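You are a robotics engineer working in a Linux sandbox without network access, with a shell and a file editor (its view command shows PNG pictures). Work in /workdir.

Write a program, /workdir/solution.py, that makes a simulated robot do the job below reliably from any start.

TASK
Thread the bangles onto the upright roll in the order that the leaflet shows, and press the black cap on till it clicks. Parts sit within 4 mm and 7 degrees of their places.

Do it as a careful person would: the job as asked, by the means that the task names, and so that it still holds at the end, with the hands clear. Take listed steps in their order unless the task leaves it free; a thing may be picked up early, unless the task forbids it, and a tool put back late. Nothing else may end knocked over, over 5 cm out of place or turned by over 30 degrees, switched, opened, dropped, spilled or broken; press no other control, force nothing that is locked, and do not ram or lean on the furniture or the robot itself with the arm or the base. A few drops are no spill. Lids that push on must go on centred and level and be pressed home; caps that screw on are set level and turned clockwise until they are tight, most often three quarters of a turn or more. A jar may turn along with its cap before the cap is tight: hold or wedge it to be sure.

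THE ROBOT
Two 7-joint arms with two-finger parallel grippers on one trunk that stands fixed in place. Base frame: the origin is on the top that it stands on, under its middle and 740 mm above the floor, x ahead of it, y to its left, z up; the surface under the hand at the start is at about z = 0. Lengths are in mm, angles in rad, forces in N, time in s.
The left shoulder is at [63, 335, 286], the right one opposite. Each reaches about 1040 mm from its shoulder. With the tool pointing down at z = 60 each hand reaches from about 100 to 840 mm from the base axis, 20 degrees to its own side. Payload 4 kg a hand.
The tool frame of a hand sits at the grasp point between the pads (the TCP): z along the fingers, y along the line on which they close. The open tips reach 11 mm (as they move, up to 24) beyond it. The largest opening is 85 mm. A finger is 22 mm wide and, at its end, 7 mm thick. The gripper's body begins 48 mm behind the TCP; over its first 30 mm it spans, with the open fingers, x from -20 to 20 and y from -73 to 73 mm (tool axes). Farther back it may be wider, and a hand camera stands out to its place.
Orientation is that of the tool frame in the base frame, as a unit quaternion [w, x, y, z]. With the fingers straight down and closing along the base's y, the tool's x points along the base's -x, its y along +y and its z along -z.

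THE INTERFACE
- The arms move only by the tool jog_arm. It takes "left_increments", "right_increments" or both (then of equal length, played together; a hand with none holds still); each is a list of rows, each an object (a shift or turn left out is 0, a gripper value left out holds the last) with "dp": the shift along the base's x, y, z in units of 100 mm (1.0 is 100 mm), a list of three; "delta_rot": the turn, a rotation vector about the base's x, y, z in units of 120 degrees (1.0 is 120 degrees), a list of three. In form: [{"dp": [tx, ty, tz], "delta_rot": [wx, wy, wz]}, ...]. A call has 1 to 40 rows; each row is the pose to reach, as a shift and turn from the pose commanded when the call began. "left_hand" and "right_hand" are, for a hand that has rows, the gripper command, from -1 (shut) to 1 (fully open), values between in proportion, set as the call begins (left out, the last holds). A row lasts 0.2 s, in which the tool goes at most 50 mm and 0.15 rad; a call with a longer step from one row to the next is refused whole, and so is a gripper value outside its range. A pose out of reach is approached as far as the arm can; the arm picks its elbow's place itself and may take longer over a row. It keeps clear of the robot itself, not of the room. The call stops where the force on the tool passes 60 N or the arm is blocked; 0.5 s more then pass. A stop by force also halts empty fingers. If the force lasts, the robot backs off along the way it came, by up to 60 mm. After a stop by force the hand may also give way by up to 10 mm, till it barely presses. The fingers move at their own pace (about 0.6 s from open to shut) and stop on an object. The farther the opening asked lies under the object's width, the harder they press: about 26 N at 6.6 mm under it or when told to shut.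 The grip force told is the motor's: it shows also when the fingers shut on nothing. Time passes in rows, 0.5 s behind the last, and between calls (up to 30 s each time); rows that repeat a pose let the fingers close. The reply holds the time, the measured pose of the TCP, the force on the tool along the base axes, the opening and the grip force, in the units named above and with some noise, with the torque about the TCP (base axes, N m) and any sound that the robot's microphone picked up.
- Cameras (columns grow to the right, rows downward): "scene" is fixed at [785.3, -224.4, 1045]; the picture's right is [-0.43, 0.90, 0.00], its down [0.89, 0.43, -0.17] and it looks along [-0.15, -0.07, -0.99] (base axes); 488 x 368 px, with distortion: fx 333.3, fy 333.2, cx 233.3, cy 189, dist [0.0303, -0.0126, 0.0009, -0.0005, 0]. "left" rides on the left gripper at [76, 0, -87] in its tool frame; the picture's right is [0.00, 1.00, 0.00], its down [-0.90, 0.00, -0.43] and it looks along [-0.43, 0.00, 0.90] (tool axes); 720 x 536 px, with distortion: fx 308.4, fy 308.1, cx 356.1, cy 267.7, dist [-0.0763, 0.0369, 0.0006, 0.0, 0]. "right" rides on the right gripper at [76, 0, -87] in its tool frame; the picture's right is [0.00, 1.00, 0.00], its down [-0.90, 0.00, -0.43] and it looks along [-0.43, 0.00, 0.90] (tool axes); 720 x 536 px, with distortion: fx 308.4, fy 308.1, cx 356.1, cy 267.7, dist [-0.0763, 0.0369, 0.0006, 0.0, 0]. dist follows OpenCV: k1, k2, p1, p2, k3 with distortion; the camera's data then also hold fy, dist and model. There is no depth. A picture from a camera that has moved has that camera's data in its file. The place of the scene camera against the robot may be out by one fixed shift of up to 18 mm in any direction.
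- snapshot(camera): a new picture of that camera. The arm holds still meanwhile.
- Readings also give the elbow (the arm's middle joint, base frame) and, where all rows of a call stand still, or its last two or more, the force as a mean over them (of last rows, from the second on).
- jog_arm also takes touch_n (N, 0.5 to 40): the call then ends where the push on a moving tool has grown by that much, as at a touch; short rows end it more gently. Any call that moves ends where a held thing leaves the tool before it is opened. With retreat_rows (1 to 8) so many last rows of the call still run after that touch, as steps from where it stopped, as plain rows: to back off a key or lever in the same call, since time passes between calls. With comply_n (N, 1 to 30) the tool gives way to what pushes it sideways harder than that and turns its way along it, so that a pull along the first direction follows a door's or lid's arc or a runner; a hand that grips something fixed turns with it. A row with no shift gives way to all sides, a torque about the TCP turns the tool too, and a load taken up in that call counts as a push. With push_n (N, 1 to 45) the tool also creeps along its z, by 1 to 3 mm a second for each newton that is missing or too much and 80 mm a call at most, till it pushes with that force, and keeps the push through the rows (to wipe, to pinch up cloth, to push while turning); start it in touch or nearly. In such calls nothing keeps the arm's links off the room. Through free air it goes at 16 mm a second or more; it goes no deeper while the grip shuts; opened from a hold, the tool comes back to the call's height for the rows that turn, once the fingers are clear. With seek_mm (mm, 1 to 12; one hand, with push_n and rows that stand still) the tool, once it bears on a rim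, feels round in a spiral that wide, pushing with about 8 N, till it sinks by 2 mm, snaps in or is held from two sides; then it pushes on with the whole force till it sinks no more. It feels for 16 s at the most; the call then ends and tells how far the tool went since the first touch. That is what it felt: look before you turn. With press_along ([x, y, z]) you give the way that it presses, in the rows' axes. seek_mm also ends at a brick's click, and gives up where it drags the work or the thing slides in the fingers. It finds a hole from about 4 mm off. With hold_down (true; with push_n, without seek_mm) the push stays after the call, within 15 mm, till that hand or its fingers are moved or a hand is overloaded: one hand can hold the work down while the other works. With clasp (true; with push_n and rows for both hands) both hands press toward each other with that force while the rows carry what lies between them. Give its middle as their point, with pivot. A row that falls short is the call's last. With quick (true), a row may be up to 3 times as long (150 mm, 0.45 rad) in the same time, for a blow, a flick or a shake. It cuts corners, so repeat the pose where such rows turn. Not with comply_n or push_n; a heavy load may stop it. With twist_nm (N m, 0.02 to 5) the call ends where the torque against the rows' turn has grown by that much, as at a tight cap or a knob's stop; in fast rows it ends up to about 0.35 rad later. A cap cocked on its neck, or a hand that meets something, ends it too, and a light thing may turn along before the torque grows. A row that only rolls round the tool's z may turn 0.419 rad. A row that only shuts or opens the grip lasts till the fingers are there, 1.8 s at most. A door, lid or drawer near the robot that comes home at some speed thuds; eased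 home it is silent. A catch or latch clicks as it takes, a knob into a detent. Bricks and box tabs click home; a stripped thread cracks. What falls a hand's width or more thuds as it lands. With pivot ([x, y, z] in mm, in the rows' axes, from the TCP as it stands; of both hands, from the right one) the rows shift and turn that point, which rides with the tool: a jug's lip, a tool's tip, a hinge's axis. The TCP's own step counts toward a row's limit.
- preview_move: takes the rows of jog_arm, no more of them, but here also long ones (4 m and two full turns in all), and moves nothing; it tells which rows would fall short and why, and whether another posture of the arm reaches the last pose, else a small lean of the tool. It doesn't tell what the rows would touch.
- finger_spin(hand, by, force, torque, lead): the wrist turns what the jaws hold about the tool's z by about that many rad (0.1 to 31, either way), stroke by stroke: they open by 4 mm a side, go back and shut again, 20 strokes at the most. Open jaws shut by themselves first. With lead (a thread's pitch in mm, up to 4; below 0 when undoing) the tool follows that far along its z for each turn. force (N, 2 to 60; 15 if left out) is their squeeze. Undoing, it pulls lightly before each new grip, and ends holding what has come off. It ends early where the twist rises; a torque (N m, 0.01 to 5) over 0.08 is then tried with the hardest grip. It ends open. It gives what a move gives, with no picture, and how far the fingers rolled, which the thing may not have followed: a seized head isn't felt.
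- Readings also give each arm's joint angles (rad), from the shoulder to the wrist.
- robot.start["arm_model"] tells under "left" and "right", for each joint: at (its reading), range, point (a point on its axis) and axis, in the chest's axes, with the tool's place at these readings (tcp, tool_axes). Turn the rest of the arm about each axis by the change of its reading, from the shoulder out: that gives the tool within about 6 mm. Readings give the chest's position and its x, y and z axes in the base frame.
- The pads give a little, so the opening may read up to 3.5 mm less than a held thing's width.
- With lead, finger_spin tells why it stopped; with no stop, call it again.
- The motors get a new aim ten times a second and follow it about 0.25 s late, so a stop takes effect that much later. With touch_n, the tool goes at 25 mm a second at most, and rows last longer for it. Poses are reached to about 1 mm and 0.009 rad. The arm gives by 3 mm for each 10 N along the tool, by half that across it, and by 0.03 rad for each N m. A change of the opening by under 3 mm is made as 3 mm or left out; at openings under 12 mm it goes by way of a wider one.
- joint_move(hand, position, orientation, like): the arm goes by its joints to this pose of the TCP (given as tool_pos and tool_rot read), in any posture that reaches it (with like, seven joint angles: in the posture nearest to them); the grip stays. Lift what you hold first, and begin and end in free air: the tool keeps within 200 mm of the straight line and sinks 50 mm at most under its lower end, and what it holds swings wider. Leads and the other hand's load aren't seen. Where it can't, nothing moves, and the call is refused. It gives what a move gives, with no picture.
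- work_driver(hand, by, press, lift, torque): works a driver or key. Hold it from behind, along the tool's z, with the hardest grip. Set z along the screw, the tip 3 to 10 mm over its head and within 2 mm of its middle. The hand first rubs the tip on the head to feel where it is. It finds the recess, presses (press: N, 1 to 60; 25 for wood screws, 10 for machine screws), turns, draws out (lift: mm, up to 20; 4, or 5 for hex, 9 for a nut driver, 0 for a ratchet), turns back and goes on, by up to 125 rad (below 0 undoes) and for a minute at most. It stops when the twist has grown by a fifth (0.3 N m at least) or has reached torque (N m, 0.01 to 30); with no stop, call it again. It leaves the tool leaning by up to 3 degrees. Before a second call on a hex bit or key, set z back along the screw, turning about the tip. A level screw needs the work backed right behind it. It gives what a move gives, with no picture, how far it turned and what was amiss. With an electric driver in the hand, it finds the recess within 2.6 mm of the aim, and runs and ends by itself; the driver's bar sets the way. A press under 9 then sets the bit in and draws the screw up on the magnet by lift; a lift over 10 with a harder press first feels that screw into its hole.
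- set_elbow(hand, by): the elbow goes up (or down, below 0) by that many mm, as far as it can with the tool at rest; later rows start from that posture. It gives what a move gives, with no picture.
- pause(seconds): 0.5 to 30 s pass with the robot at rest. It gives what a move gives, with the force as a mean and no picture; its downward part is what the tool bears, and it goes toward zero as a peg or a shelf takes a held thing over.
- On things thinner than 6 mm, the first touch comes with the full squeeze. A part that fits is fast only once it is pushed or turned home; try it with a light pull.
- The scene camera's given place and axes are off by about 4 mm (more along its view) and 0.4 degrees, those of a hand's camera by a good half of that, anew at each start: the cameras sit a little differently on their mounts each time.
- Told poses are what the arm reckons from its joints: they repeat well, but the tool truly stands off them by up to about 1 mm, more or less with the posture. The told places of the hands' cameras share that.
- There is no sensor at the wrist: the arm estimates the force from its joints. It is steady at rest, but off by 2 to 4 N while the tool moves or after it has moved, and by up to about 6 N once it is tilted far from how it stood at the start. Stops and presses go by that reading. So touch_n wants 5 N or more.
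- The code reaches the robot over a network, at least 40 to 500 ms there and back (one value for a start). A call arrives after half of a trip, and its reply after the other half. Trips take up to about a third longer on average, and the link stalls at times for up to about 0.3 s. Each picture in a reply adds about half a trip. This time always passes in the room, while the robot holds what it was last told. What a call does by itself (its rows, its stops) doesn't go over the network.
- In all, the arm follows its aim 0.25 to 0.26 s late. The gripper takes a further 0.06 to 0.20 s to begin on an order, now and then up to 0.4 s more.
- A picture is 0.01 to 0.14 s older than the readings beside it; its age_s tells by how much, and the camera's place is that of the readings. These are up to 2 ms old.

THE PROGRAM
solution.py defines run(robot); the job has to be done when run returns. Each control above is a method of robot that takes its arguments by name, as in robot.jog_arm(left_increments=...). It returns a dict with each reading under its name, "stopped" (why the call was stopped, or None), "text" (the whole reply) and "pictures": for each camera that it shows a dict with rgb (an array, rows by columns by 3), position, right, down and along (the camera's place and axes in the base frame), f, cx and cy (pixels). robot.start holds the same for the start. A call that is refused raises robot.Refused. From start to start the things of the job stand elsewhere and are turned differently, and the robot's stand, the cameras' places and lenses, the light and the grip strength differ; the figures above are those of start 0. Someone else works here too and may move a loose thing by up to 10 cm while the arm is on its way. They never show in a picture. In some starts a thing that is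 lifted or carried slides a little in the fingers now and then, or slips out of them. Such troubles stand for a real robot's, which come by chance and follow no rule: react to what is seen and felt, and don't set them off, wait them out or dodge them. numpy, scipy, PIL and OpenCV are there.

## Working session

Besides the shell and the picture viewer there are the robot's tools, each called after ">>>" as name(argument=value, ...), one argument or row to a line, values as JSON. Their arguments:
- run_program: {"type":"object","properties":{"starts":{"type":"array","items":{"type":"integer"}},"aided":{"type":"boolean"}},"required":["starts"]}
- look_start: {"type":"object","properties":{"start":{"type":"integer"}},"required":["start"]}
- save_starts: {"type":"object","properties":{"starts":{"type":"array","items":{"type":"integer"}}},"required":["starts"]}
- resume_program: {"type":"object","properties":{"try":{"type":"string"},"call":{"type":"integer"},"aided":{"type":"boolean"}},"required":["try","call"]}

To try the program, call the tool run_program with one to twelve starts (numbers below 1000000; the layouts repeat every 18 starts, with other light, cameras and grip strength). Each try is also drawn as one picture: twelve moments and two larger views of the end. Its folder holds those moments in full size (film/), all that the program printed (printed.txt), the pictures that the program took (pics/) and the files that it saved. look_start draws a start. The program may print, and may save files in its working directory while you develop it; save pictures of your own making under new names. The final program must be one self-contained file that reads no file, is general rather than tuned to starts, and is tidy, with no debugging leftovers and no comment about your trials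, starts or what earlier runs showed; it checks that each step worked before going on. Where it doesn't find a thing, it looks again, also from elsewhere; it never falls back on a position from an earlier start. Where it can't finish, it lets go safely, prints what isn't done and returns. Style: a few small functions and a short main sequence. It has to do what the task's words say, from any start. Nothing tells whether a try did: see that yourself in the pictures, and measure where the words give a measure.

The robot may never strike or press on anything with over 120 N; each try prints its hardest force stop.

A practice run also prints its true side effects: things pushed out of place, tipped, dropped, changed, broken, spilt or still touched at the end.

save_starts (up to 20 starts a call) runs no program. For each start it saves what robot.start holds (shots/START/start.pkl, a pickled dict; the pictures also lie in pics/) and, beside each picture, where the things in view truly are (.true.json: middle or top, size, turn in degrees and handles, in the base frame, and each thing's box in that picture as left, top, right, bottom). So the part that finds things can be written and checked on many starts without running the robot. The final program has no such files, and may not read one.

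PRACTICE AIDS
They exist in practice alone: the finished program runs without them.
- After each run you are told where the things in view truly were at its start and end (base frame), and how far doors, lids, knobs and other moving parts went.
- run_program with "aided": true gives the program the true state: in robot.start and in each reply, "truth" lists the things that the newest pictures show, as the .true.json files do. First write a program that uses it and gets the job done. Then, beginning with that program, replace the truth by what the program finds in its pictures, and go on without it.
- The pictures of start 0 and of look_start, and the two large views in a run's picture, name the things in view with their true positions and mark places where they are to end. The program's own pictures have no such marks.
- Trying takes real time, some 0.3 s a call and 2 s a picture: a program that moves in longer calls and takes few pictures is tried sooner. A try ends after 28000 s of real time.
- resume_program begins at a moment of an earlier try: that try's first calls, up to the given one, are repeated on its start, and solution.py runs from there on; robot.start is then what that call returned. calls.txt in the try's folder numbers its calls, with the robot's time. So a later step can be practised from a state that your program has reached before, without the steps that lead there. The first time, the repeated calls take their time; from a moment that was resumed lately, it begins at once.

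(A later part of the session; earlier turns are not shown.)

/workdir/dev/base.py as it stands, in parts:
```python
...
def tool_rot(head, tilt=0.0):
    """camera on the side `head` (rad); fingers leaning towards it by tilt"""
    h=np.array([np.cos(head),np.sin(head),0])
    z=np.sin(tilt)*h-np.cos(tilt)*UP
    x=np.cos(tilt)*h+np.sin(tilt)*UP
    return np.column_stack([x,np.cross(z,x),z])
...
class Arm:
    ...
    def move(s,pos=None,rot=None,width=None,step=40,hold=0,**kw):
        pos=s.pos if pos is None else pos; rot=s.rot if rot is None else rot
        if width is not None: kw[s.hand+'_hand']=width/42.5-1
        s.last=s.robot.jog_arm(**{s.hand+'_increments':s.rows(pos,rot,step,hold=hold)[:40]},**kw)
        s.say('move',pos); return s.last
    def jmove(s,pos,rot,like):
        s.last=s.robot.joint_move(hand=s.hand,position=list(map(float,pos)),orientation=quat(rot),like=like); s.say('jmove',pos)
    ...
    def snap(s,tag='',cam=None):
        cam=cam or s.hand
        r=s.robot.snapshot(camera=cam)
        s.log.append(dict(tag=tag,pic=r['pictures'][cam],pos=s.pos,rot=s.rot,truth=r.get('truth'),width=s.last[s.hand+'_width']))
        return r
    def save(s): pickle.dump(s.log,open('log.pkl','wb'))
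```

View /workdir/v/a.png

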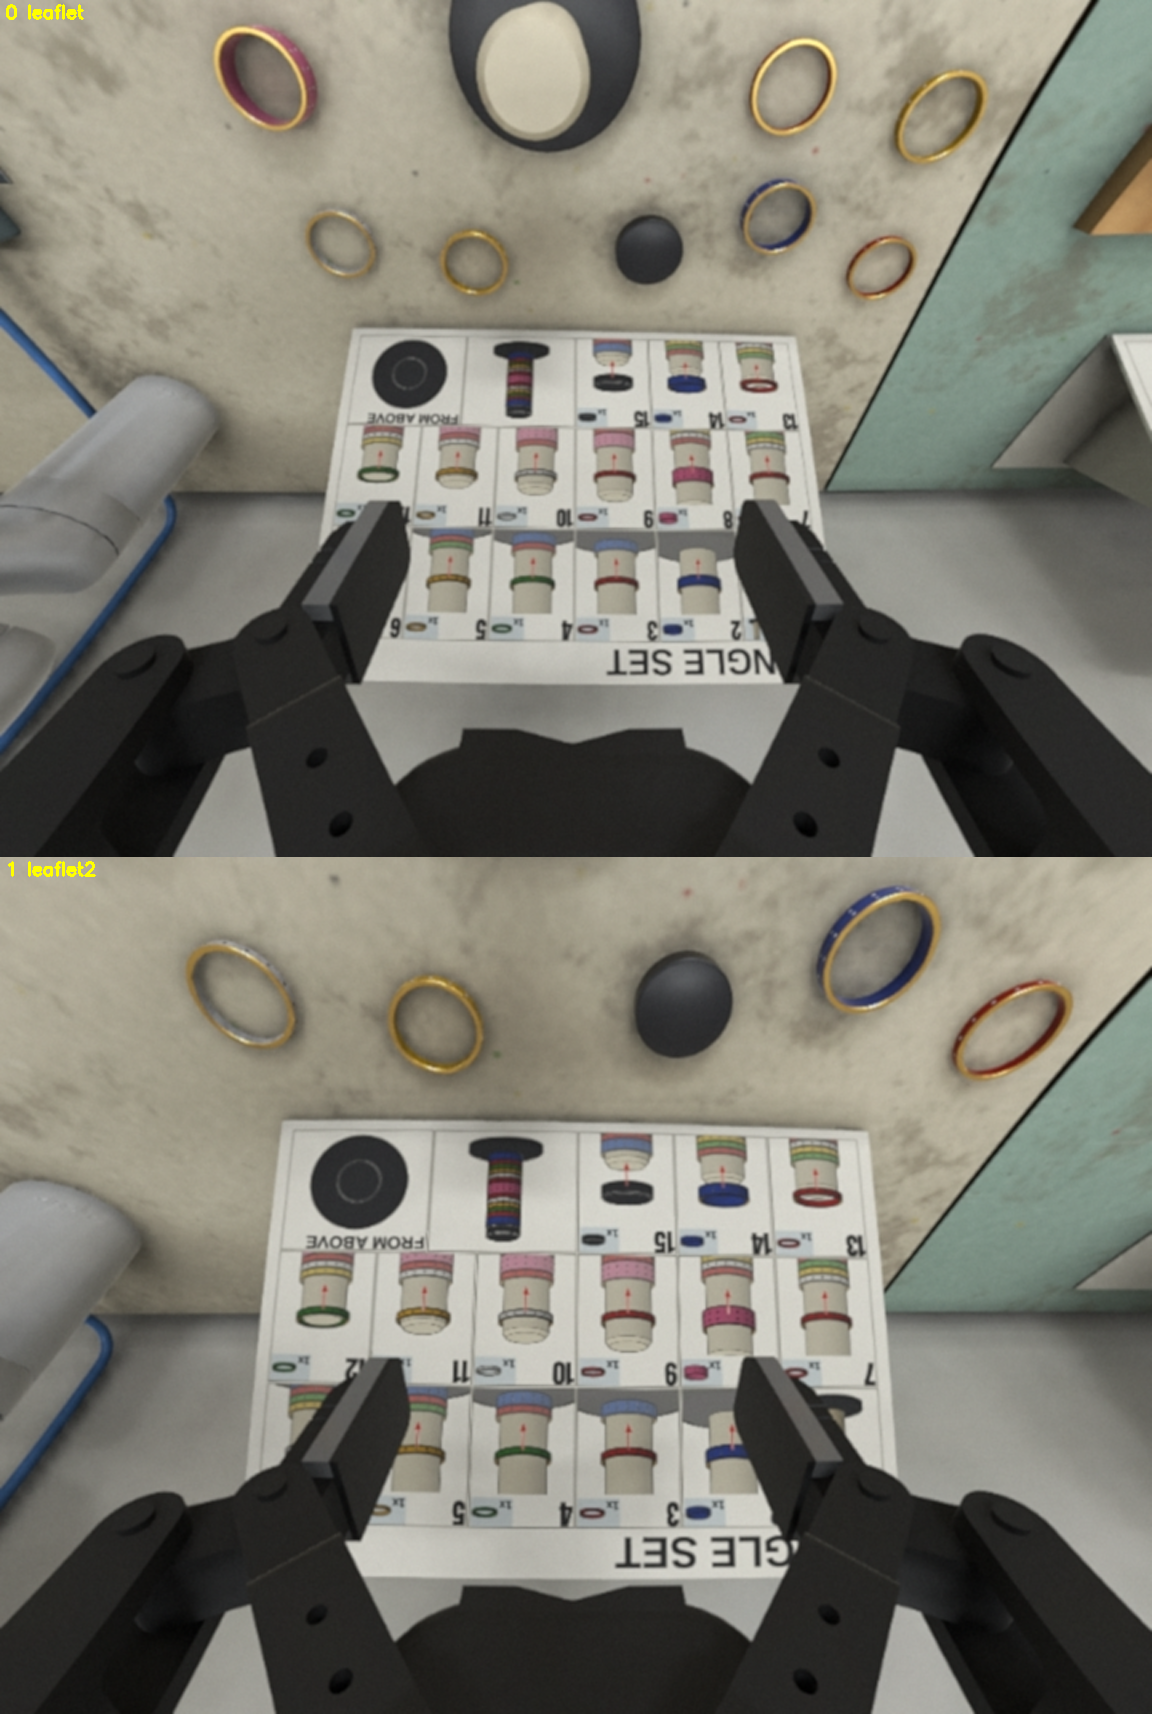

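View /workdir/v/b.png

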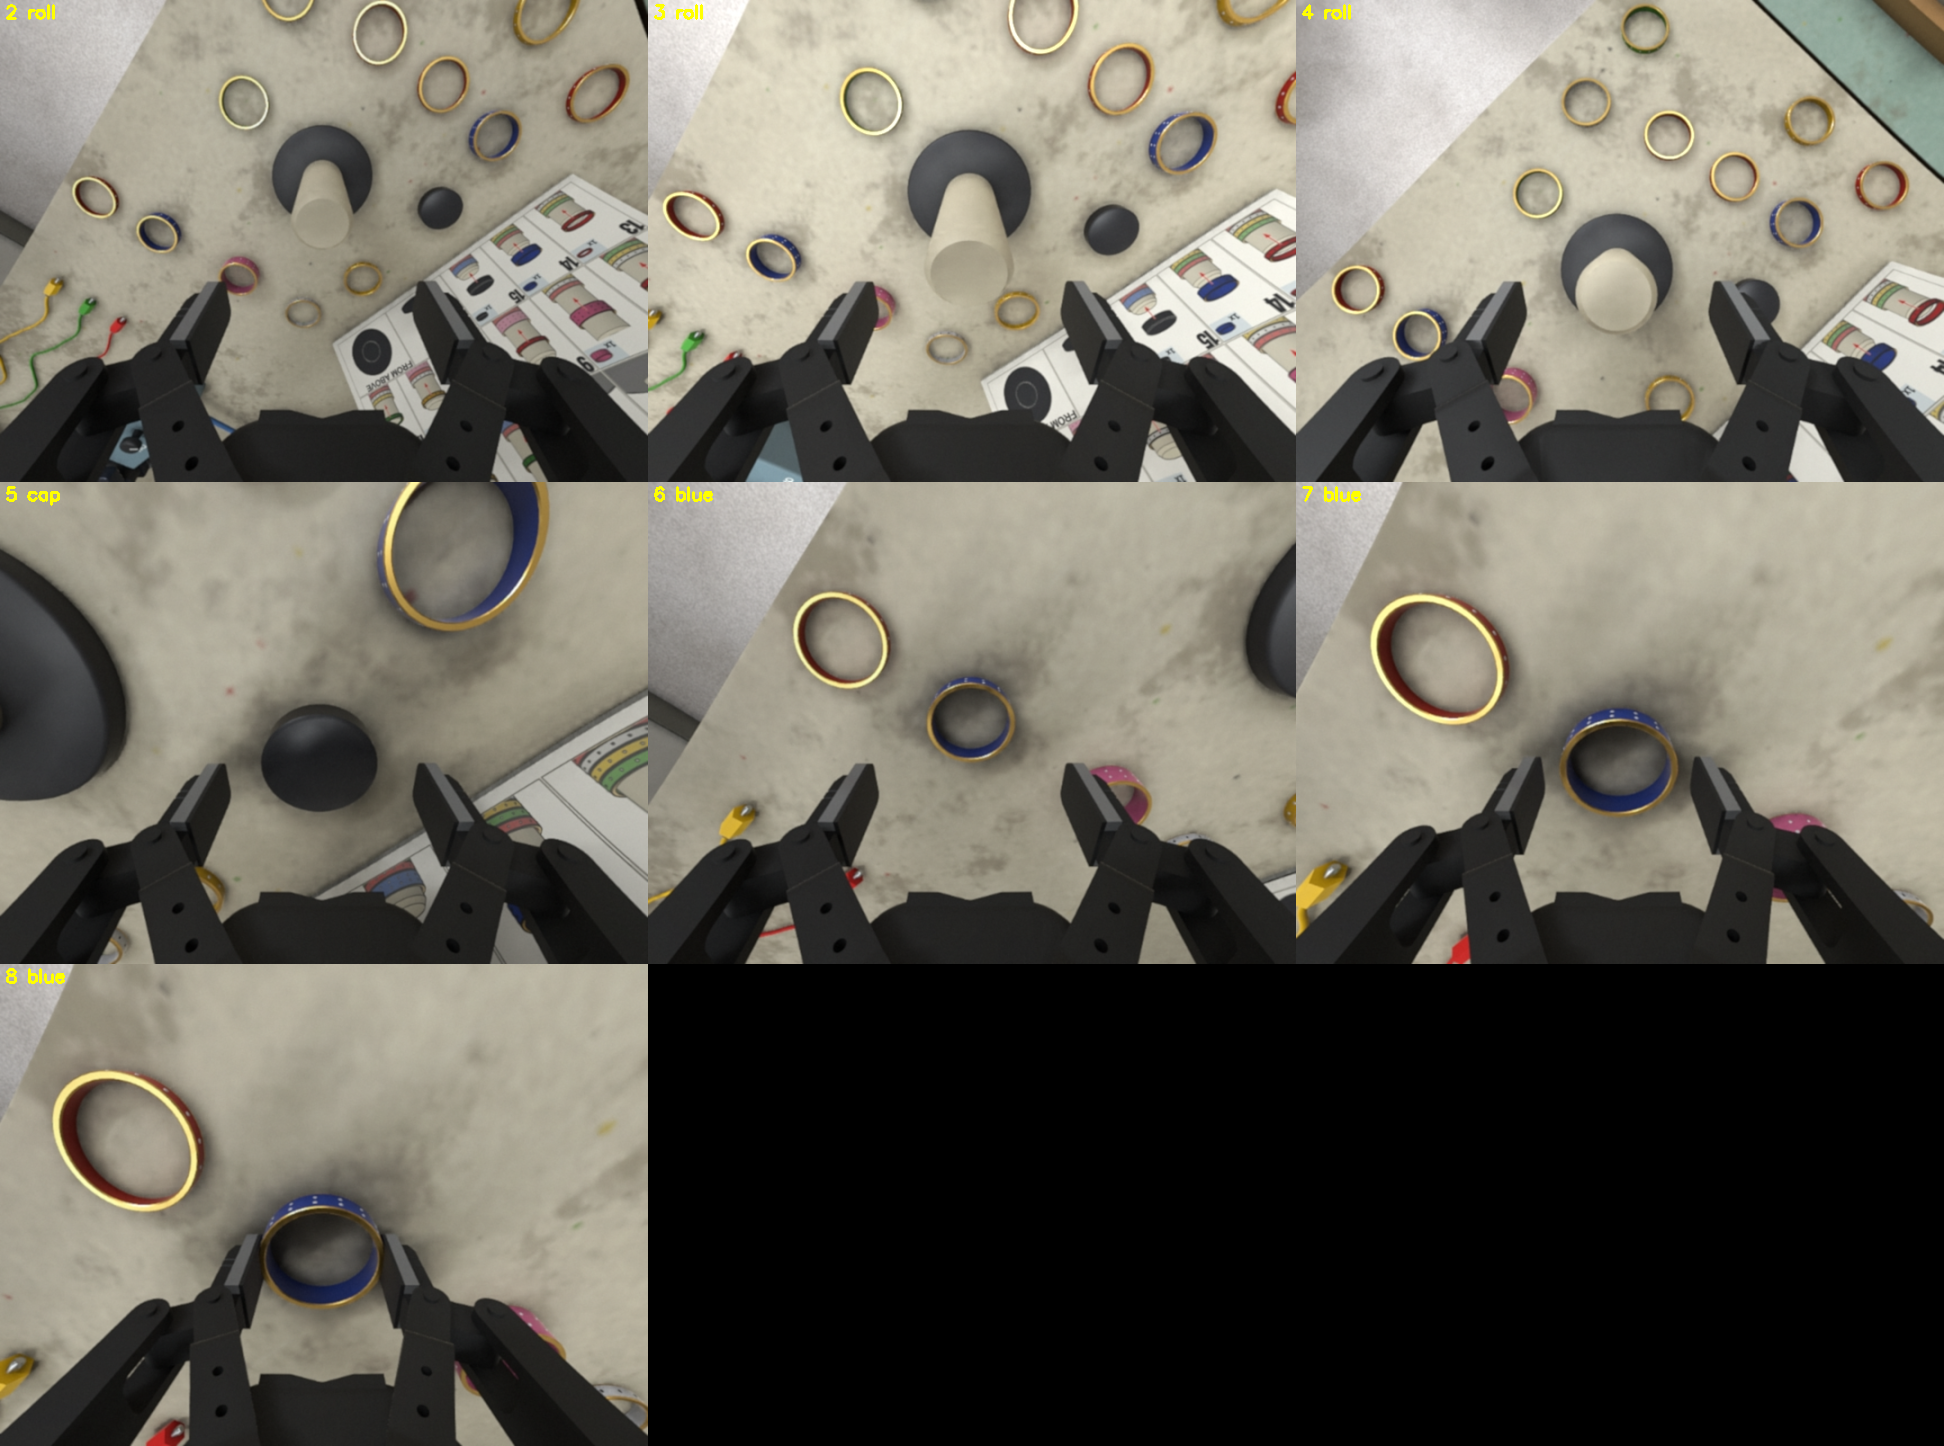

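```bash
cd /workdir; cat > dev/cam.py <<'EOF'
import numpy as np,cv2
def project(c,P):
    d=np.asarray(P,float)-c['position']; z=d@c['along']
    x=d@c['right']/z; y=d@c['down']/z
    k1,k2,p1,p2,k3=c['dist']; r2=x*x+y*y; g=1+r2*(k1+r2*(k2+r2*k3))
    return np.stack([c['cx']+c['f']*(x*g+2*p1*x*y+p2*(r2+2*x*x)),c['cy']+c['fy']*(y*g+p1*(r2+2*y*y)+2*p2*x*y)],-1)
def plan(c,ctr,z,half,res):
    g=np.arange(-half,half+1e-6,res); X,Y=np.meshgrid(g,g)
    P=np.stack([ctr[0]+X,ctr[1]-Y,X*0+z],-1); uv=project(c,P).astype(np.float32)
    return cv2.remap(c['rgb'],uv[...,0],uv[...,1],cv2.INTER_CUBIC)
EOF
python3 -c "
import sys;sys.path.insert(0,'dev')
from cam import *
import pickle
L=pickle.load(open('runs/003_start0/log.pkl','rb'))
def t(i,ctr,z,rs,half=40):
    res=half/300
    im=plan(L[i]['pic'],ctr,z,half,res)[:600,:600,::-1].copy()
    for r in rs:
        for a in np.arange(0,6.28,.1): cv2.circle(im,(int(300+r/res*np.cos(a)),int(300+r/res*np.sin(a))),1,(0,0,255),-1)
    return im
a=[t(7,(505,-180),14,[24,28]),t(7,(557,-104),8,[24,28]),t(5,(539,-563),12,[28])]
b=[t(3,(580,-407),161,[18,23]),t(4,(580,-407),161,[18,23]),t(3,(580,-407),12,[23,62],80)]
cv2.imwrite('v/a.png',np.vstack([np.hstack(a),np.hstack(b)]))
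"
```

```text
(no output)
```

View /workdir/v/a.png

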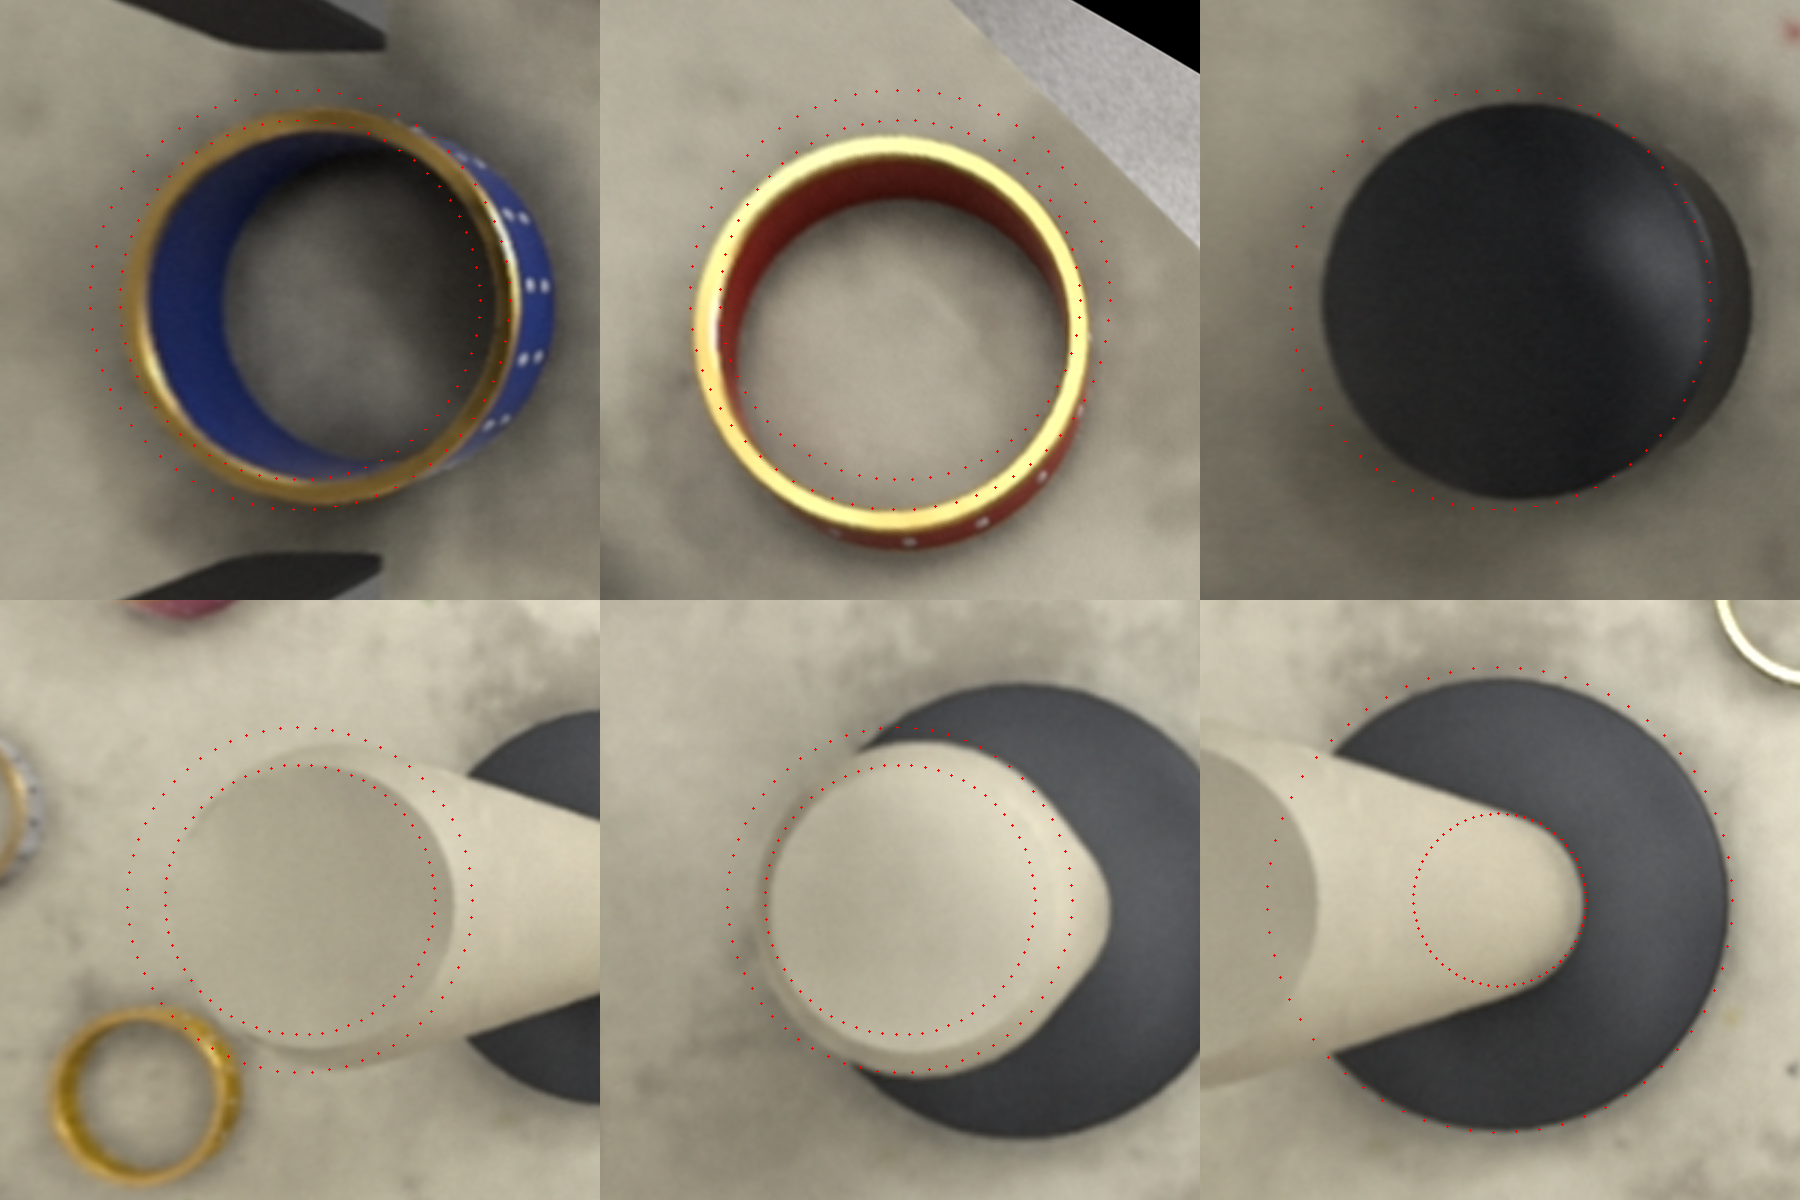

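```bash
cd /workdir; cat > dev/e2.py <<'EOF'
ORDER='blue red green yellow white red pink red white yellow green red blue cap'.split()
SH=np.array([62,-335,286.])
def tilt_for(p):
    d=np.linalg.norm(p[:2]-SH[:2])
    for t in np.radians(np.arange(0,60,2)):
        if np.hypot(d-310*np.sin(t),50+310*np.cos(t)-286)<705: return t
def run(robot):
    A=Arm(robot)
    T=robot.start['truth']
    roll=np.array([t for t in T if t['name']=='bangle roll'][0]['centre'])
    B=[t for t in T if t['name'].endswith(('bangle','cap'))]
    try:
        A.jmove([540,-400,330],tool_rot(0,0),[-.1,.4,0,1.2,0,1.5,0.1])
        for n,col in enumerate(ORDER):
            b=[t for t in B if col in t['name']][0]; B.remove(b)
            p=np.array(b['centre']); h=b['size'][2]
            az=np.arctan2(p[1]-SH[1],p[0]-SH[0]); t=tilt_for(p); R=tool_rot(az,t)
            xo=-11*min(1,t/.25)
            tip=np.array([xo,0,20.])
            g=np.array([p[0],p[1],1.5+(11+xo)*np.sin(t)])-R@tip
            print('====',n,col,p,np.degrees(t))
            hi=g+[0,0,200]-.3*max(0,t)/.5*np.array([np.cos(az),np.sin(az),0])*300
            A.move(hi,R,width=68)
            A.move(g+[0,0,25]); A.snap(col+' above')
            A.move(g,touch_n=6,hold=1)
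            A.move(width=48,hold=3); A.snap(col+' held')
            gp=A.pos; off=R.T@(np.array([p[0],p[1],0])-gp)
            A.move(g+[0,0,30]); A.move(hi)
            raz=np.arctan2(roll[1]-SH[1],roll[0]-SH[0]); R2=tool_rot(raz,t)
            top=np.array([roll[0],roll[1],161])-R2@off
            A.move(top+[0,0,25],R2); A.move(top+[0,0,6],R2,hold=1); A.snap(col+' over')
            if col=='cap':
                A.move(top+[0,0,-25],R2,touch_n=8,step=5); A.snap('cap on')
                A.move(top+[0,0,-25],R2,touch_n=40,step=3); A.snap('cap on2')
            else:
                stack=12+sum({'blue':14,'pink':20}.get(c,8) for c in ORDER[:n])
                A.move(top+[0,0,max(-55,stack+3-161)],R2,touch_n=6,step=5); A.snap(col+' on')
            A.move(width=70,hold=2); A.move(top+[0,0,30]); A.snap(col+' done')
        A.move(top+[0,0,100]); A.snap('end')
    finally: A.save()
EOF
cat dev/base.py dev/e2.py > solution.py
```

```text
(no output)
```

>>> run_program(
  starts=[0],
  aided=true,
)

```text
start 0: the program ran to its end; ended at 278 s after 229 calls; force stops 0; side effects: none; picture: runs/004_start0/film.png
truly, at the start (base frame, mm): bangle roll middle [580.0, -407.0, 81.0], turned 135.0 degrees; wide blue bangle middle [505.0, -180.0, 7.0], turned -62.0 degrees; red bangle middle [684.0, -543.0, 4.0], turned 17.0 degrees; green bangle middle [860.0, -442.0, 4.0], turned -58.0 degrees; yellow bangle middle [427.0, -467.0, 4.0], turned 18.0 degrees; white bangle middle [771.0, -373.0, 4.0], turned 26.0 degrees; red bangle middle [732.0, -468.0, 4.0], turned -35.0 degrees; wide pink bangle middle [436.0, -285.0, 10.0], turned -55.0 degrees; red bangle middle [675.0, -719.0, 4.0], turned 5.0 degrees; white bangle middle [363.0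, -376.0, 4.0], turned 173.0 degrees; yellow bangle middle [751.0, -634.0, 4.0], turned -157.0 degrees; green bangle middle [666.0, -319.0, 4.0], turned 141.0 degrees; red bangle middle [557.0, -104.0, 4.0], turned -177.0 degrees; wide blue bangle middle [631.0, -613.0, 7.0], turned -42.0 degrees; black roll cap middle [539.0, -563.0, 7.0], turned -155.0 degrees; leaflet middle [372.0, -642.0, 133.0], turned 134.0 degrees
truly, at the end (base frame, mm): bangle roll middle [580.0, -407.0, 81.0], turned 135.0 degrees; wide blue bangle middle [581.0, -408.0, 27.0], turned -83.0 degrees; red bangle middle [580.0, -408.0, 38.0], turned 23.0 degrees; green bangle middle [579.0, -408.0, 46.0], turned -61.0 degrees; yellow bangle middle [579.0, -408.0, 54.0], turned 26.0 degrees; white bangle middle [579.0, -408.0, 62.0], turned 29.0 degrees; red bangle middle [579.0, -409.0, 69.0], turned -32.0 degrees; wide pink bangle middle [581.0, -407.0, 83.0], turned -69.0 degrees; red bangle middle [580.0, -407.0, 97.0], turned 27.0 degrees; white bangle middle [580.0, -407.0, 105.0], turned 173.0 degrees; yellow bangle middle [580.0, -407.0, 113.0], turned -141.0 degrees; green bangle middle [580.0, -408.0, 121.0], turned 132.0 degrees; red bangle middle [557.0, -104.0, 4.0], turned -177.0 degrees; wide blue bangle middle [580.0, -407.0, 132.0], turned -22.0 degrees; black roll cap middle [580.0, -408.0, 160.0], turned -137.0 degrees; yellow hose plug middle [414.0, 15.0, 7.0], turned -135.0 degrees
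.168, 0.757, 0.15] stop None ["right joints allow a turn about the tool's z of: [3.84, -3.84]"]
move t 264.4 aim [ 539.  -563.    51.5] at [ 540.1 -563.2   50.9] F [1.5, 1.0, -1.1] w 55.6 g 25.1 q [-0.361, 0.81, 0.159, 1.522, -0.159, 0.822, 0.141] stop None ["right joints allow a turn about the tool's z of: [3.84, -3.84]"]
move t 265.9 aim [ 539.  -563.   221.5] at [ 538.3 -562.2  221.7] F [0.7, 1.6, -2.3] w 55.6 g 25.0 q [-0.347, 0.592, 0.188, 1.319, -0.11, 1.239, 0.103] stop None ["right joints allow a turn about the tool's z of: [3.665, -3.665]"]
move t 268.3 aim [ 579.33 -407.21  208.7 ] at [ 579.6 -408.5  208.7] F [1.1, 0.8, -1.2] w 55.6 g 24.7 q [-0.098, 0.586, 0.094, 1.37, -0.056, 1.185, 0.051] stop None ["right joints allow a turn about the tool's z of: [3.84, -3.84]"]
move t 269.2 aim [ 579.33 -407.21  189.7 ] at [ 578.7 -407.3  189.8] F [1.9, 0.8, -1.1] w 55.6 g 25.3 q [-0.096, 0.606, 0.091, 1.401, -0.056, 1.14, 0.058] stop None ["right joints allow a turn about the tool's z of: [3.84, -3.84]"]
move t 271.0 aim [ 579.33 -407.21  158.7 ] at [ 579.4 -406.8  175.1] F [0.6, 0.8, -1.2] w 55.6 g 25.0 q [-0.098, 0.621, 0.089, 1.422, -0.058, 1.101, 0.059] stop stopped in row 5 (right hand): the force on the tool changed by as much as was asked; the commanded pose now lies on the row's line, as far along as the tool got ["right joints allow a turn about the tool's z of: [3.84, -3.84]", "stopped in row 5 (right hand): the force on the tool changed by as much as was asked; the commanded pose now lies on the row's line, as far along as the tool got"]
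move t 272.9 aim [ 579.33 -407.21  158.7 ] at [ 580.8 -407.3  168.7] F [-0.3, 0.9, 15.2] w 55.6 g 25.6 q [-0.098, 0.627, 0.089, 1.438, -0.059, 1.072, 0.059] stop None ["right joints allow a turn about the tool's z of: [3.84, -3.84]"]
move t 274.8 aim [ 580.8 -407.3  168.7] at [ 580.6 -407.4  168.8] F [0.0, 0.8, -1.3] w 70.7 g 0.0 q [-0.098, 0.625, 0.087, 1.44, -0.058, 1.072, 0.059] stop None ["right joints allow a turn about the tool's z of: [3.84, -3.84]"]
move t 276.5 aim [ 579.33 -407.21  213.7 ] at [ 578.  -406.6  203.6] F [0.9, 0.6, -0.5] w 70.7 g 0.0 q [-0.098, 0.59, 0.089, 1.381, -0.056, 1.176, 0.058] stop None ["right joints allow a turn about the tool's z of: [3.84, -3.84]"]
move t 277.8 aim [ 579.33 -407.21  283.7 ] at [ 579.3 -407.1  283. ] F [0.7, 0.4, -1.3] w 70.7 g 0.1 q [-0.098, 0.538, 0.093, 1.208, -0.049, 1.4, 0.051] stop None ["right joints allow a turn about the tool's z of: [3.665, -3.665]"]
```

```bash
cd /workdir; cat runs/004_start0/printed.txt | sed -e 's/"right joints allow[^"]*"//; s/ q \[[^]]*\]//; s/the force on the tool changed by as much as was asked; the commanded pose now lies on the row.s line, as far along as the tool got//g' | cut -c1-230 | awk 'NR<=36 || (NR>=133 && NR<=146)'; grep -o -i "sound[^]]*" runs/004_start0/printed.txt; grep -c -i thud runs/004_start0/printed.txt; grep -i -n click runs/004_start0/printed.txt
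```

```text
jmove t 8.7 aim [ 540 -400  330] at [ 539.6 -400.1  330.5] F [1.0, 1.5, -1.0] w 85.3 g 0.0 stop None []
==== 0 blue [ 505. -180.    7.] 0.0
move t 10.8 aim [ 505.  -180.   221.5] at [ 504.8 -179.3  220.8] F [-0.1, 1.1, -0.7] w 68.4 g 0.1 stop None []
move t 12.4 aim [ 505.  -180.    46.5] at [ 505.9 -180.6   46.5] F [0.9, 1.0, -0.2] w 68.4 g 0.0 stop None []
move t 14.3 aim [ 505.  -180.    21.5] at [ 504.3 -180.2   21.6] F [-0.2, 2.0, -1.2] w 68.1 g 0.2 stop None []
move t 15.9 aim [ 504.3 -180.2   21.6] at [ 504.3 -180.2   21.7] F [0.0, 2.0, -1.2] w 55.1 g 24.8 stop None []
move t 16.8 aim [ 505.  -180.    51.5] at [ 505.  -179.5   51.5] F [0.7, 2.2, -1.4] w 55.1 g 24.9 stop None []
move t 18.5 aim [ 505.  -180.   221.5] at [ 505.2 -180.2  222. ] F [0.4, 0.9, -0.5] w 55.1 g 24.9 stop None []
move t 20.3 aim [ 579.29 -406.86  207.7 ] at [ 579.6 -407.1  206.8] F [-0.1, 1.3, 0.2] w 55.1 g 25.5 stop None []
move t 21.2 aim [ 579.29 -406.86  188.7 ] at [ 578.7 -406.5  189. ] F [0.0, 0.5, -0.8] w 55.1 g 25.2 stop None []
move t 24.5 aim [ 579.29 -406.86  127.7 ] at [ 580.1 -407.3  127.4] F [0.6, 1.0, -1.0] w 55.1 g 25.1 stop None []
move t 26.0 aim [ 580.1 -407.3  127.4] at [ 579.8 -407.3  127.8] F [0.5, 0.2, -0.7] w 70.5 g 0.1 stop None [, 'heard: thud']
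move t 27.2 aim [ 579.29 -406.86  212.7 ] at [ 578.9 -407.1  212.8] F [0.4, 0.5, -1.1] w 70.5 g 0.1 stop None []
==== 1 red [ 684. -543.    4.] 0.0
move t 28.9 aim [ 684.  -543.   221.5] at [ 684.6 -543.   221.2] F [0.3, 1.6, -1.5] w 67.1 g 0.1 stop None []
move t 30.4 aim [ 684.  -543.    46.5] at [ 684.2 -542.9   47.1] F [0.5, -0.4, 0.7] w 67.1 g 0.0 stop None []
move t 32.3 aim [ 684.  -543.    21.5] at [ 683.6 -542.9   21. ] F [0.1, 0.2, -1.5] w 67.1 g 0.0 stop None []
move t 34.1 aim [ 683.6 -542.9   21. ] at [ 683.7 -543.    21.4] F [-0.2, 0.0, -1.2] w 55.1 g 25.1 stop None []
move t 35.0 aim [ 684.  -543.    51.5] at [ 683.1 -542.7   51. ] F [0.4, 1.4, -2.2] w 55.1 g 25.2 stop None []
move t 36.6 aim [ 684.  -543.   221.5] at [ 684.2 -543.3  221.7] F [0.2, 1.1, -0.8] w 55.1 g 25.3 stop None []
move t 38.3 aim [ 579.71 -407.06  207.4 ] at [ 580.  -406.6  207.2] F [0.7, -0.4, -1.0] w 55.1 g 25.2 stop None []
move t 39.3 aim [ 579.71 -407.06  188.4 ] at [ 579.3 -407.5  188.2] F [0.9, 1.4, -0.6] w 55.1 g 24.9 stop None []
move t 42.6 aim [ 579.71 -407.06  127.4 ] at [ 580.5 -407.4  127.3] F [-0.4, 2.5, 1.0] w 55.1 g 26.0 stop None []
move t 44.2 aim [ 580.5 -407.4  127.3] at [ 580.4 -407.4  127.3] F [-0.3, 2.4, 1.0] w 70.5 g 0.1 stop None []
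move t 45.4 aim [ 579.71 -407.06  212.4 ] at [ 579.5 -406.8  213.4] F [1.0, 1.0, -0.2] w 70.5 g 0.0 stop None []
==== 2 green [ 860. -442.    4.] 20.0
move t 47.5 aim [ 801.19 -434.11  224.06] at [ 802.  -434.2  223.3] F [-0.9, 0.2, -0.1] w 67.1 g 0.0 stop None []
move t 49.2 aim [ 863.47 -442.46   49.06] at [ 862.1 -442.7   48.9] F [1.1, 0.3, -0.1] w 67.1 g 0.0 stop None []
move t 51.0 aim [ 863.47 -442.46   24.06] at [ 863.7 -442.    24. ] F [1.0, 1.4, 0.4] w 67.1 g 0.0 stop None []
move t 52.8 aim [ 863.7 -442.    24. ] at [ 863.7 -442.    24.5] F [1.1, 1.1, 0.1] w 55.6 g 25.6 stop None []
move t 53.8 aim [ 863.47 -442.46   54.06] at [ 863.8 -443.1   54.3] F [0.2, 1.0, 0.9] w 55.6 g 25.3 stop None []
move t 55.5 aim [ 801.19 -434.11  224.06] at [ 801.3 -433.8  224.7] F [-0.4, 0.6, 0.3] w 55.6 g 25.4 stop None []
move t 58.1 aim [ 583.7  -407.02  210.5 ] at [ 584.7 -406.4  210.1] F [1.1, 2.7, -0.3] w 55.6 g 25.4 stop None []
move t 59.1 aim [ 583.7  -407.02  191.5 ] at [ 583.6 -407.   191.6] F [-0.5, 0.0, -0.8] w 55.6 g 25.2 stop None []
move t 62.4 aim [ 583.7  -407.02  130.5 ] at [ 583.4 -407.1  130.1] F [1.6, 0.1, -0.1] w 55.6 g 25.7 stop None []
move t 64.6 aim [ 583.4 -407.1  130.1] at [ 582.8 -407.7  129.7] F [1.0, 1.3, 0.2] w 70.5 g 0.0 stop None []
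move t 220.0 aim [ 579.66 -407.86  212.9 ] at [ 579.5 -408.3  212.6] F [0.8, 1.1, -0.6] w 70.7 g 0.0 stop None []
==== 11 red [ 557. -104.    4.] 0.0
move t 222.3 aim [ 557.  -104.   221.5] at [ 559.9 -125.4  219.4] F [1.3, -3.7, -1.9] w 67.6 g 0.1 stop None ['right hand out of reach, approached as far as the arm can: row 8 (row 8: the arm would meet the other arm; short by 20.
move t 223.1 aim [ 557.  -104.    46.5] at [ 559.6 -125.   219.1] F [1.3, -3.2, 0.1] w 67.6 g 0.0 stop None ['right hand out of reach, approached as far as the arm can: row 1 (row 1: the arm would meet the other arm; short by 33.0
move t 223.9 aim [ 557.  -104.    21.5] at [ 559.6 -125.1  219.1] F [1.6, -3.3, -0.3] w 67.6 g 0.0 stop None ['right hand out of reach, approached as far as the arm can: row 1 (row 1: the arm would meet the other arm; short by 40.
move t 225.7 aim [ 559.6 -125.1  219.1] at [ 559.8 -125.2  219.2] F [1.5, -3.0, -1.5] w 48.9 g 0.1 stop None []
move t 226.6 aim [ 557.  -104.    51.5] at [ 559.8 -125.2  219.2] F [1.6, -3.3, -1.6] w 48.9 g 0.1 stop None ['right hand out of reach, approached as far as the arm can: row 1 (row 1: the arm would meet the other arm; short by 34.
move t 227.4 aim [ 557.  -104.   221.5] at [ 559.8 -125.2  219.2] F [1.5, -3.2, -1.6] w 48.9 g 0.2 stop None ['right hand out of reach, approached as far as the arm can: row 1 (row 1: the arm would meet the other arm; short by 22.
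move t 230.5 aim [ 570.83 -426.32  405.2 ] at [ 569.4 -425.4  405.9] F [0.4, -0.3, -0.5] w 48.9 g 0.0 stop None []
move t 231.5 aim [ 570.83 -426.32  386.2 ] at [ 571.2 -426.8  386.1] F [0.5, 0.9, -1.2] w 48.9 g 0.0 stop None []
move t 234.2 aim [ 570.83 -426.32  340.2 ] at [ 570.9 -425.7  340.2] F [-0.4, 1.2, -0.6] w 48.9 g 0.0 stop None []
move t 235.8 aim [ 570.9 -425.7  340.2] at [ 570.8 -425.7  340.2] F [-0.5, 1.4, -0.7] w 70.7 g 0.0 stop None []
move t 236.8 aim [ 570.83 -426.32  410.2 ] at [ 570.  -426.1  410.6] F [0.1, 1.8, -0.8] w 70.7 g 0.0 stop None []
==== 12 blue [ 631. -613.    7.] 0.0
1
```

View /workdir/runs/004_start0/film.png

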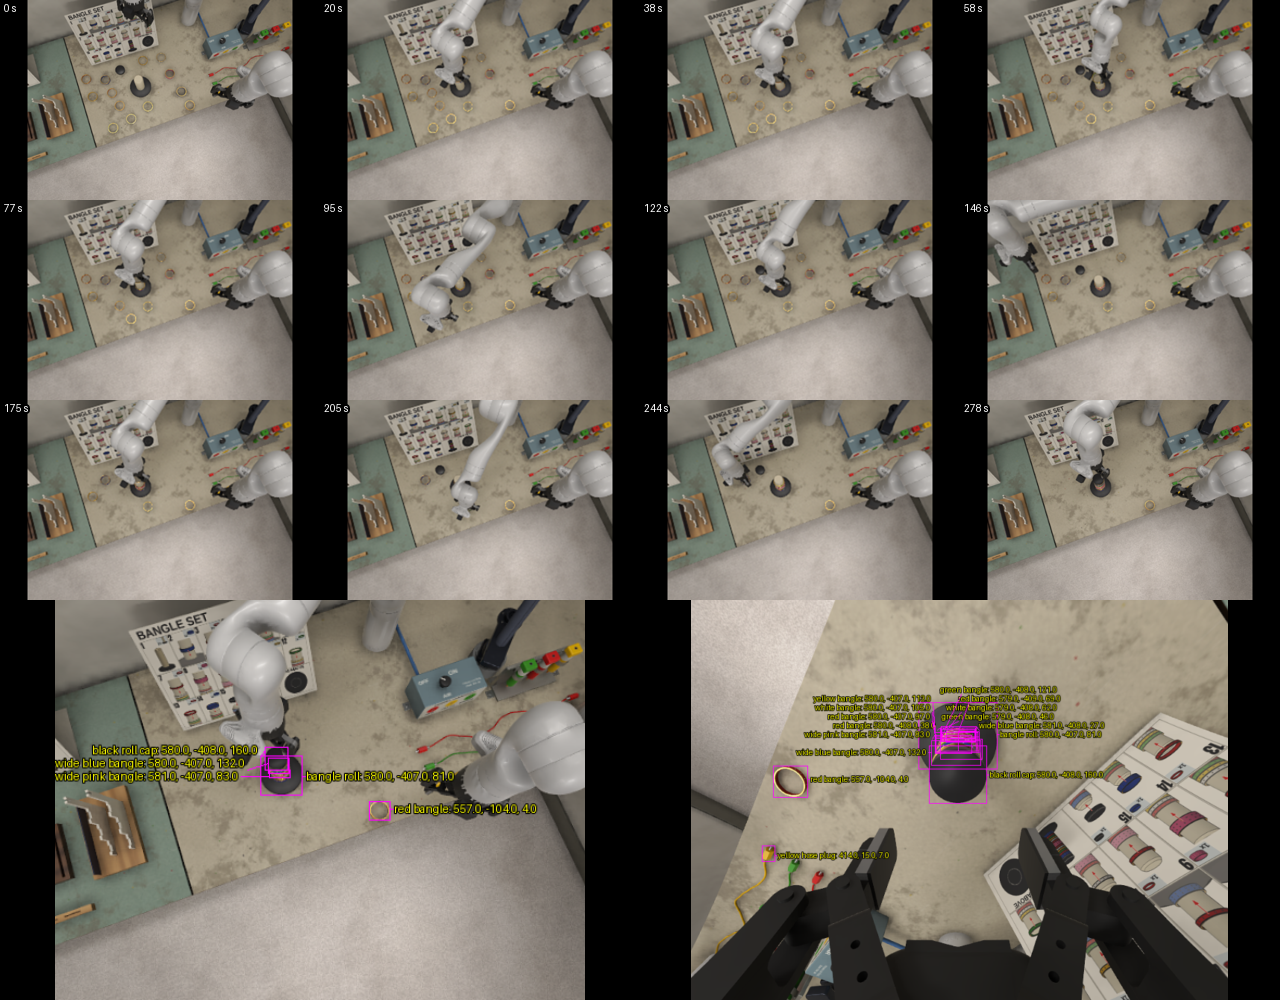

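```bash
cd /workdir; tail -5 runs/004_start0/calls.txt; cat > dev/e3.py <<'EOF'
def run(robot):
    A=Arm(robot)
    def cap(): 
        r=A.snap('cap'); print([ (t['name'],t['centre'],t['tilt'],t['foot_top_z']) for t in r['truth'] if 'roll' in t['name']])
    try:
        A.move([580,-407,215],width=0,hold=3); cap()
        A.move([580,-407,170],touch_n=6,step=5); cap()
        for k in range(16):
            A.move(A.pos-[0,0,1.2],hold=2)
            if 'heard' in A.last['text'] or A.last['right_force'][2]>45: break
        cap()
        A.move([580,-407,230]); cap()
        A.move([500,-407,230],tool_rot(0,.9),width=85); A.move([500,-407,130]); cap()
    finally: A.save()
EOF
cat dev/base.py dev/e3.py > solution.py
```

```text
225 274.8 s jog_arm
226 276.5 s jog_arm
227 276.6 s snapshot
228 277.8 s jog_arm
229 278.0 s snapshot
```

>>> resume_program(
  try="004_start0",
  call=228,
  aided=true,
)

```text
start 0: the program ran to its end; ended at 304 s after 23 calls; force stops 0; side effects: none; picture: runs/005_start0/film.png
truly, at the start (base frame, mm): bangle roll middle [580.0, -407.0, 81.0], turned 135.0 degrees; wide blue bangle middle [505.0, -180.0, 7.0], turned -62.0 degrees; red bangle middle [684.0, -543.0, 4.0], turned 17.0 degrees; green bangle middle [860.0, -442.0, 4.0], turned -58.0 degrees; yellow bangle middle [427.0, -467.0, 4.0], turned 18.0 degrees; white bangle middle [771.0, -373.0, 4.0], turned 26.0 degrees; red bangle middle [732.0, -468.0, 4.0], turned -35.0 degrees; wide pink bangle middle [436.0, -285.0, 10.0], turned -55.0 degrees; red bangle middle [675.0, -719.0, 4.0], turned 5.0 degrees; white bangle middle [363.0, -376.0, 4.0], turned 173.0 degrees; yellow bangle middle [751.0, -634.0, 4.0], turned -157.0 degrees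; green bangle middle [666.0, -319.0, 4.0], turned 141.0 degrees; red bangle middle [557.0, -104.0, 4.0], turned -177.0 degrees; wide blue bangle middle [631.0, -613.0, 7.0], turned -42.0 degrees; black roll cap middle [539.0, -563.0, 7.0], turned -155.0 degrees; leaflet middle [372.0, -642.0, 133.0], turned 134.0 degrees
truly, at the end (base frame, mm): bangle roll middle [580.0, -407.0, 81.0], turned 135.0 degrees; wide blue bangle middle [581.0, -408.0, 27.0], turned -83.0 degrees; red bangle middle [581.0, -408.0, 38.0], turned 23.0 degrees; green bangle middle [580.0, -408.0, 46.0], turned -61.0 degrees; yellow bangle middle [579.0, -408.0, 54.0], turned 26.0 degrees; white bangle middle [580.0, -409.0, 62.0], turned 29.0 degrees; red bangle middle [580.0, -409.0, 69.0], turned -32.0 degrees; wide pink bangle middle [581.0, -407.0, 83.0], turned -69.0 degrees; red bangle middle [580.0, -407.0, 97.0], turned 27.0 degrees; white bangle middle [580.0, -407.0, 105.0], turned 173.0 degrees; yellow bangle middle [580.0, -407.0, 113.0], turned -141.0 degrees; green bangle middle [580.0, -408.0, 121.0], turned 132.0 degrees; red bangle middle [557.0, -104.0, 4.0], turned -177.0 degrees; wide blue bangle middle [580.0, -407.0, 132.0], turned -22.0 degrees; black roll cap middle [580.0, -407.0, 158.0], turned -137.0 degrees; leaflet middle [372.0, -642.0, 133.0], turned 134.0 degrees
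 stop None ["right joints allow a turn about the tool's z of: [3.84, -3.84]"]
move t 295.9 aim [ 580.9 -406.7  187.8] at [ 580.8 -406.7  189. ] F [-4.3, 1.7, 23.2] w 0.0 g 16.4 q [-0.098, 0.606, 0.086, 1.403, -0.054, 1.129, 0.056] stop None ["right joints allow a turn about the tool's z of: [3.84, -3.84]"]
move t 297.1 aim [ 580.8 -406.7  187.8] at [ 580.7 -406.5  188.1] F [-6.8, 1.9, 24.0] w 0.0 g 16.2 q [-0.098, 0.609, 0.086, 1.401, -0.054, 1.131, 0.054] stop None ["right joints allow a turn about the tool's z of: [3.84, -3.84]", 'heard: snap']
[('bangle roll', [580.0, -407.0, 81.0], 0, [0.0, 161.0]), ('black roll cap', [580.0, -407.0, 158.0], 0, [151.0, 165.0])]
move t 298.2 aim [ 580 -407  230] at [ 579.3 -407.   215.7] F [2.0, 0.0, -2.1] w 0.0 g 21.3 q [-0.098, 0.579, 0.087, 1.358, -0.051, 1.206, 0.052] stop None ["right joints allow a turn about the tool's z of: [3.84, -3.84]"]
[('bangle roll', [580.0, -407.0, 81.0], 0, [0.0, 161.0]), ('black roll cap', [580.0, -407.0, 158.0], 0, [151.0, 165.0])]
move t 301.6 aim [ 500 -407  230] at [ 500.8 -406.1  233.6] F [2.1, 2.5, -1.6] w 84.8 g 0.0 q [-1.358, 0.421, -1.264, 2.471, -0.422, -0.407, 0.803] stop stopped in row 7 (right hand): the arm was blocked (upper arm on something outside); the commanded pose is now the measured one ["right joints allow a turn about the tool's z of: [4.887, -3.316]", 'the right upper arm leant on something, up to 57 N', 'hardest press of base, trunk or arm so far: 54 N', 'stops so far: 1', 'stopped in row 7 (right hand): the arm was blocked (upper arm on something outside); the commanded pose is now the measured one']
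move t 303.5 aim [ 500 -407  130] at [ 504.8 -403.8  207. ] F [2.1, 1.7, -1.7] w 84.8 g 0.1 q [-1.183, 0.522, -1.121, 2.525, -0.354, -0.597, 0.796] stop stopped in row 2 (right hand): the arm was blocked (upper arm on something outside); the commanded pose is now the measured one ['right hand out of reach, approached as far as the arm can: row 2 (row 2: joint 4 at its end (1 is at the shoulder); short by 24.0 mm and 0.0 rad)', "right joints allow a turn about the tool's z of: [5.061, -2.967]", 'the right upper arm leant on something, up to 44 N', 'hardest press of base, trunk or arm so far: 54 N', 'stops so far: 2', 'stopped in row 2 (right hand): the arm was blocked (upper arm on something outside); the commanded pose is now the measured one']
[('bangle roll', [580.0, -407.0, 81.0], 0, [0.0, 161.0]), ('black roll cap', [580.0, -407.0, 158.0], 0, [151.0, 165.0])]
```

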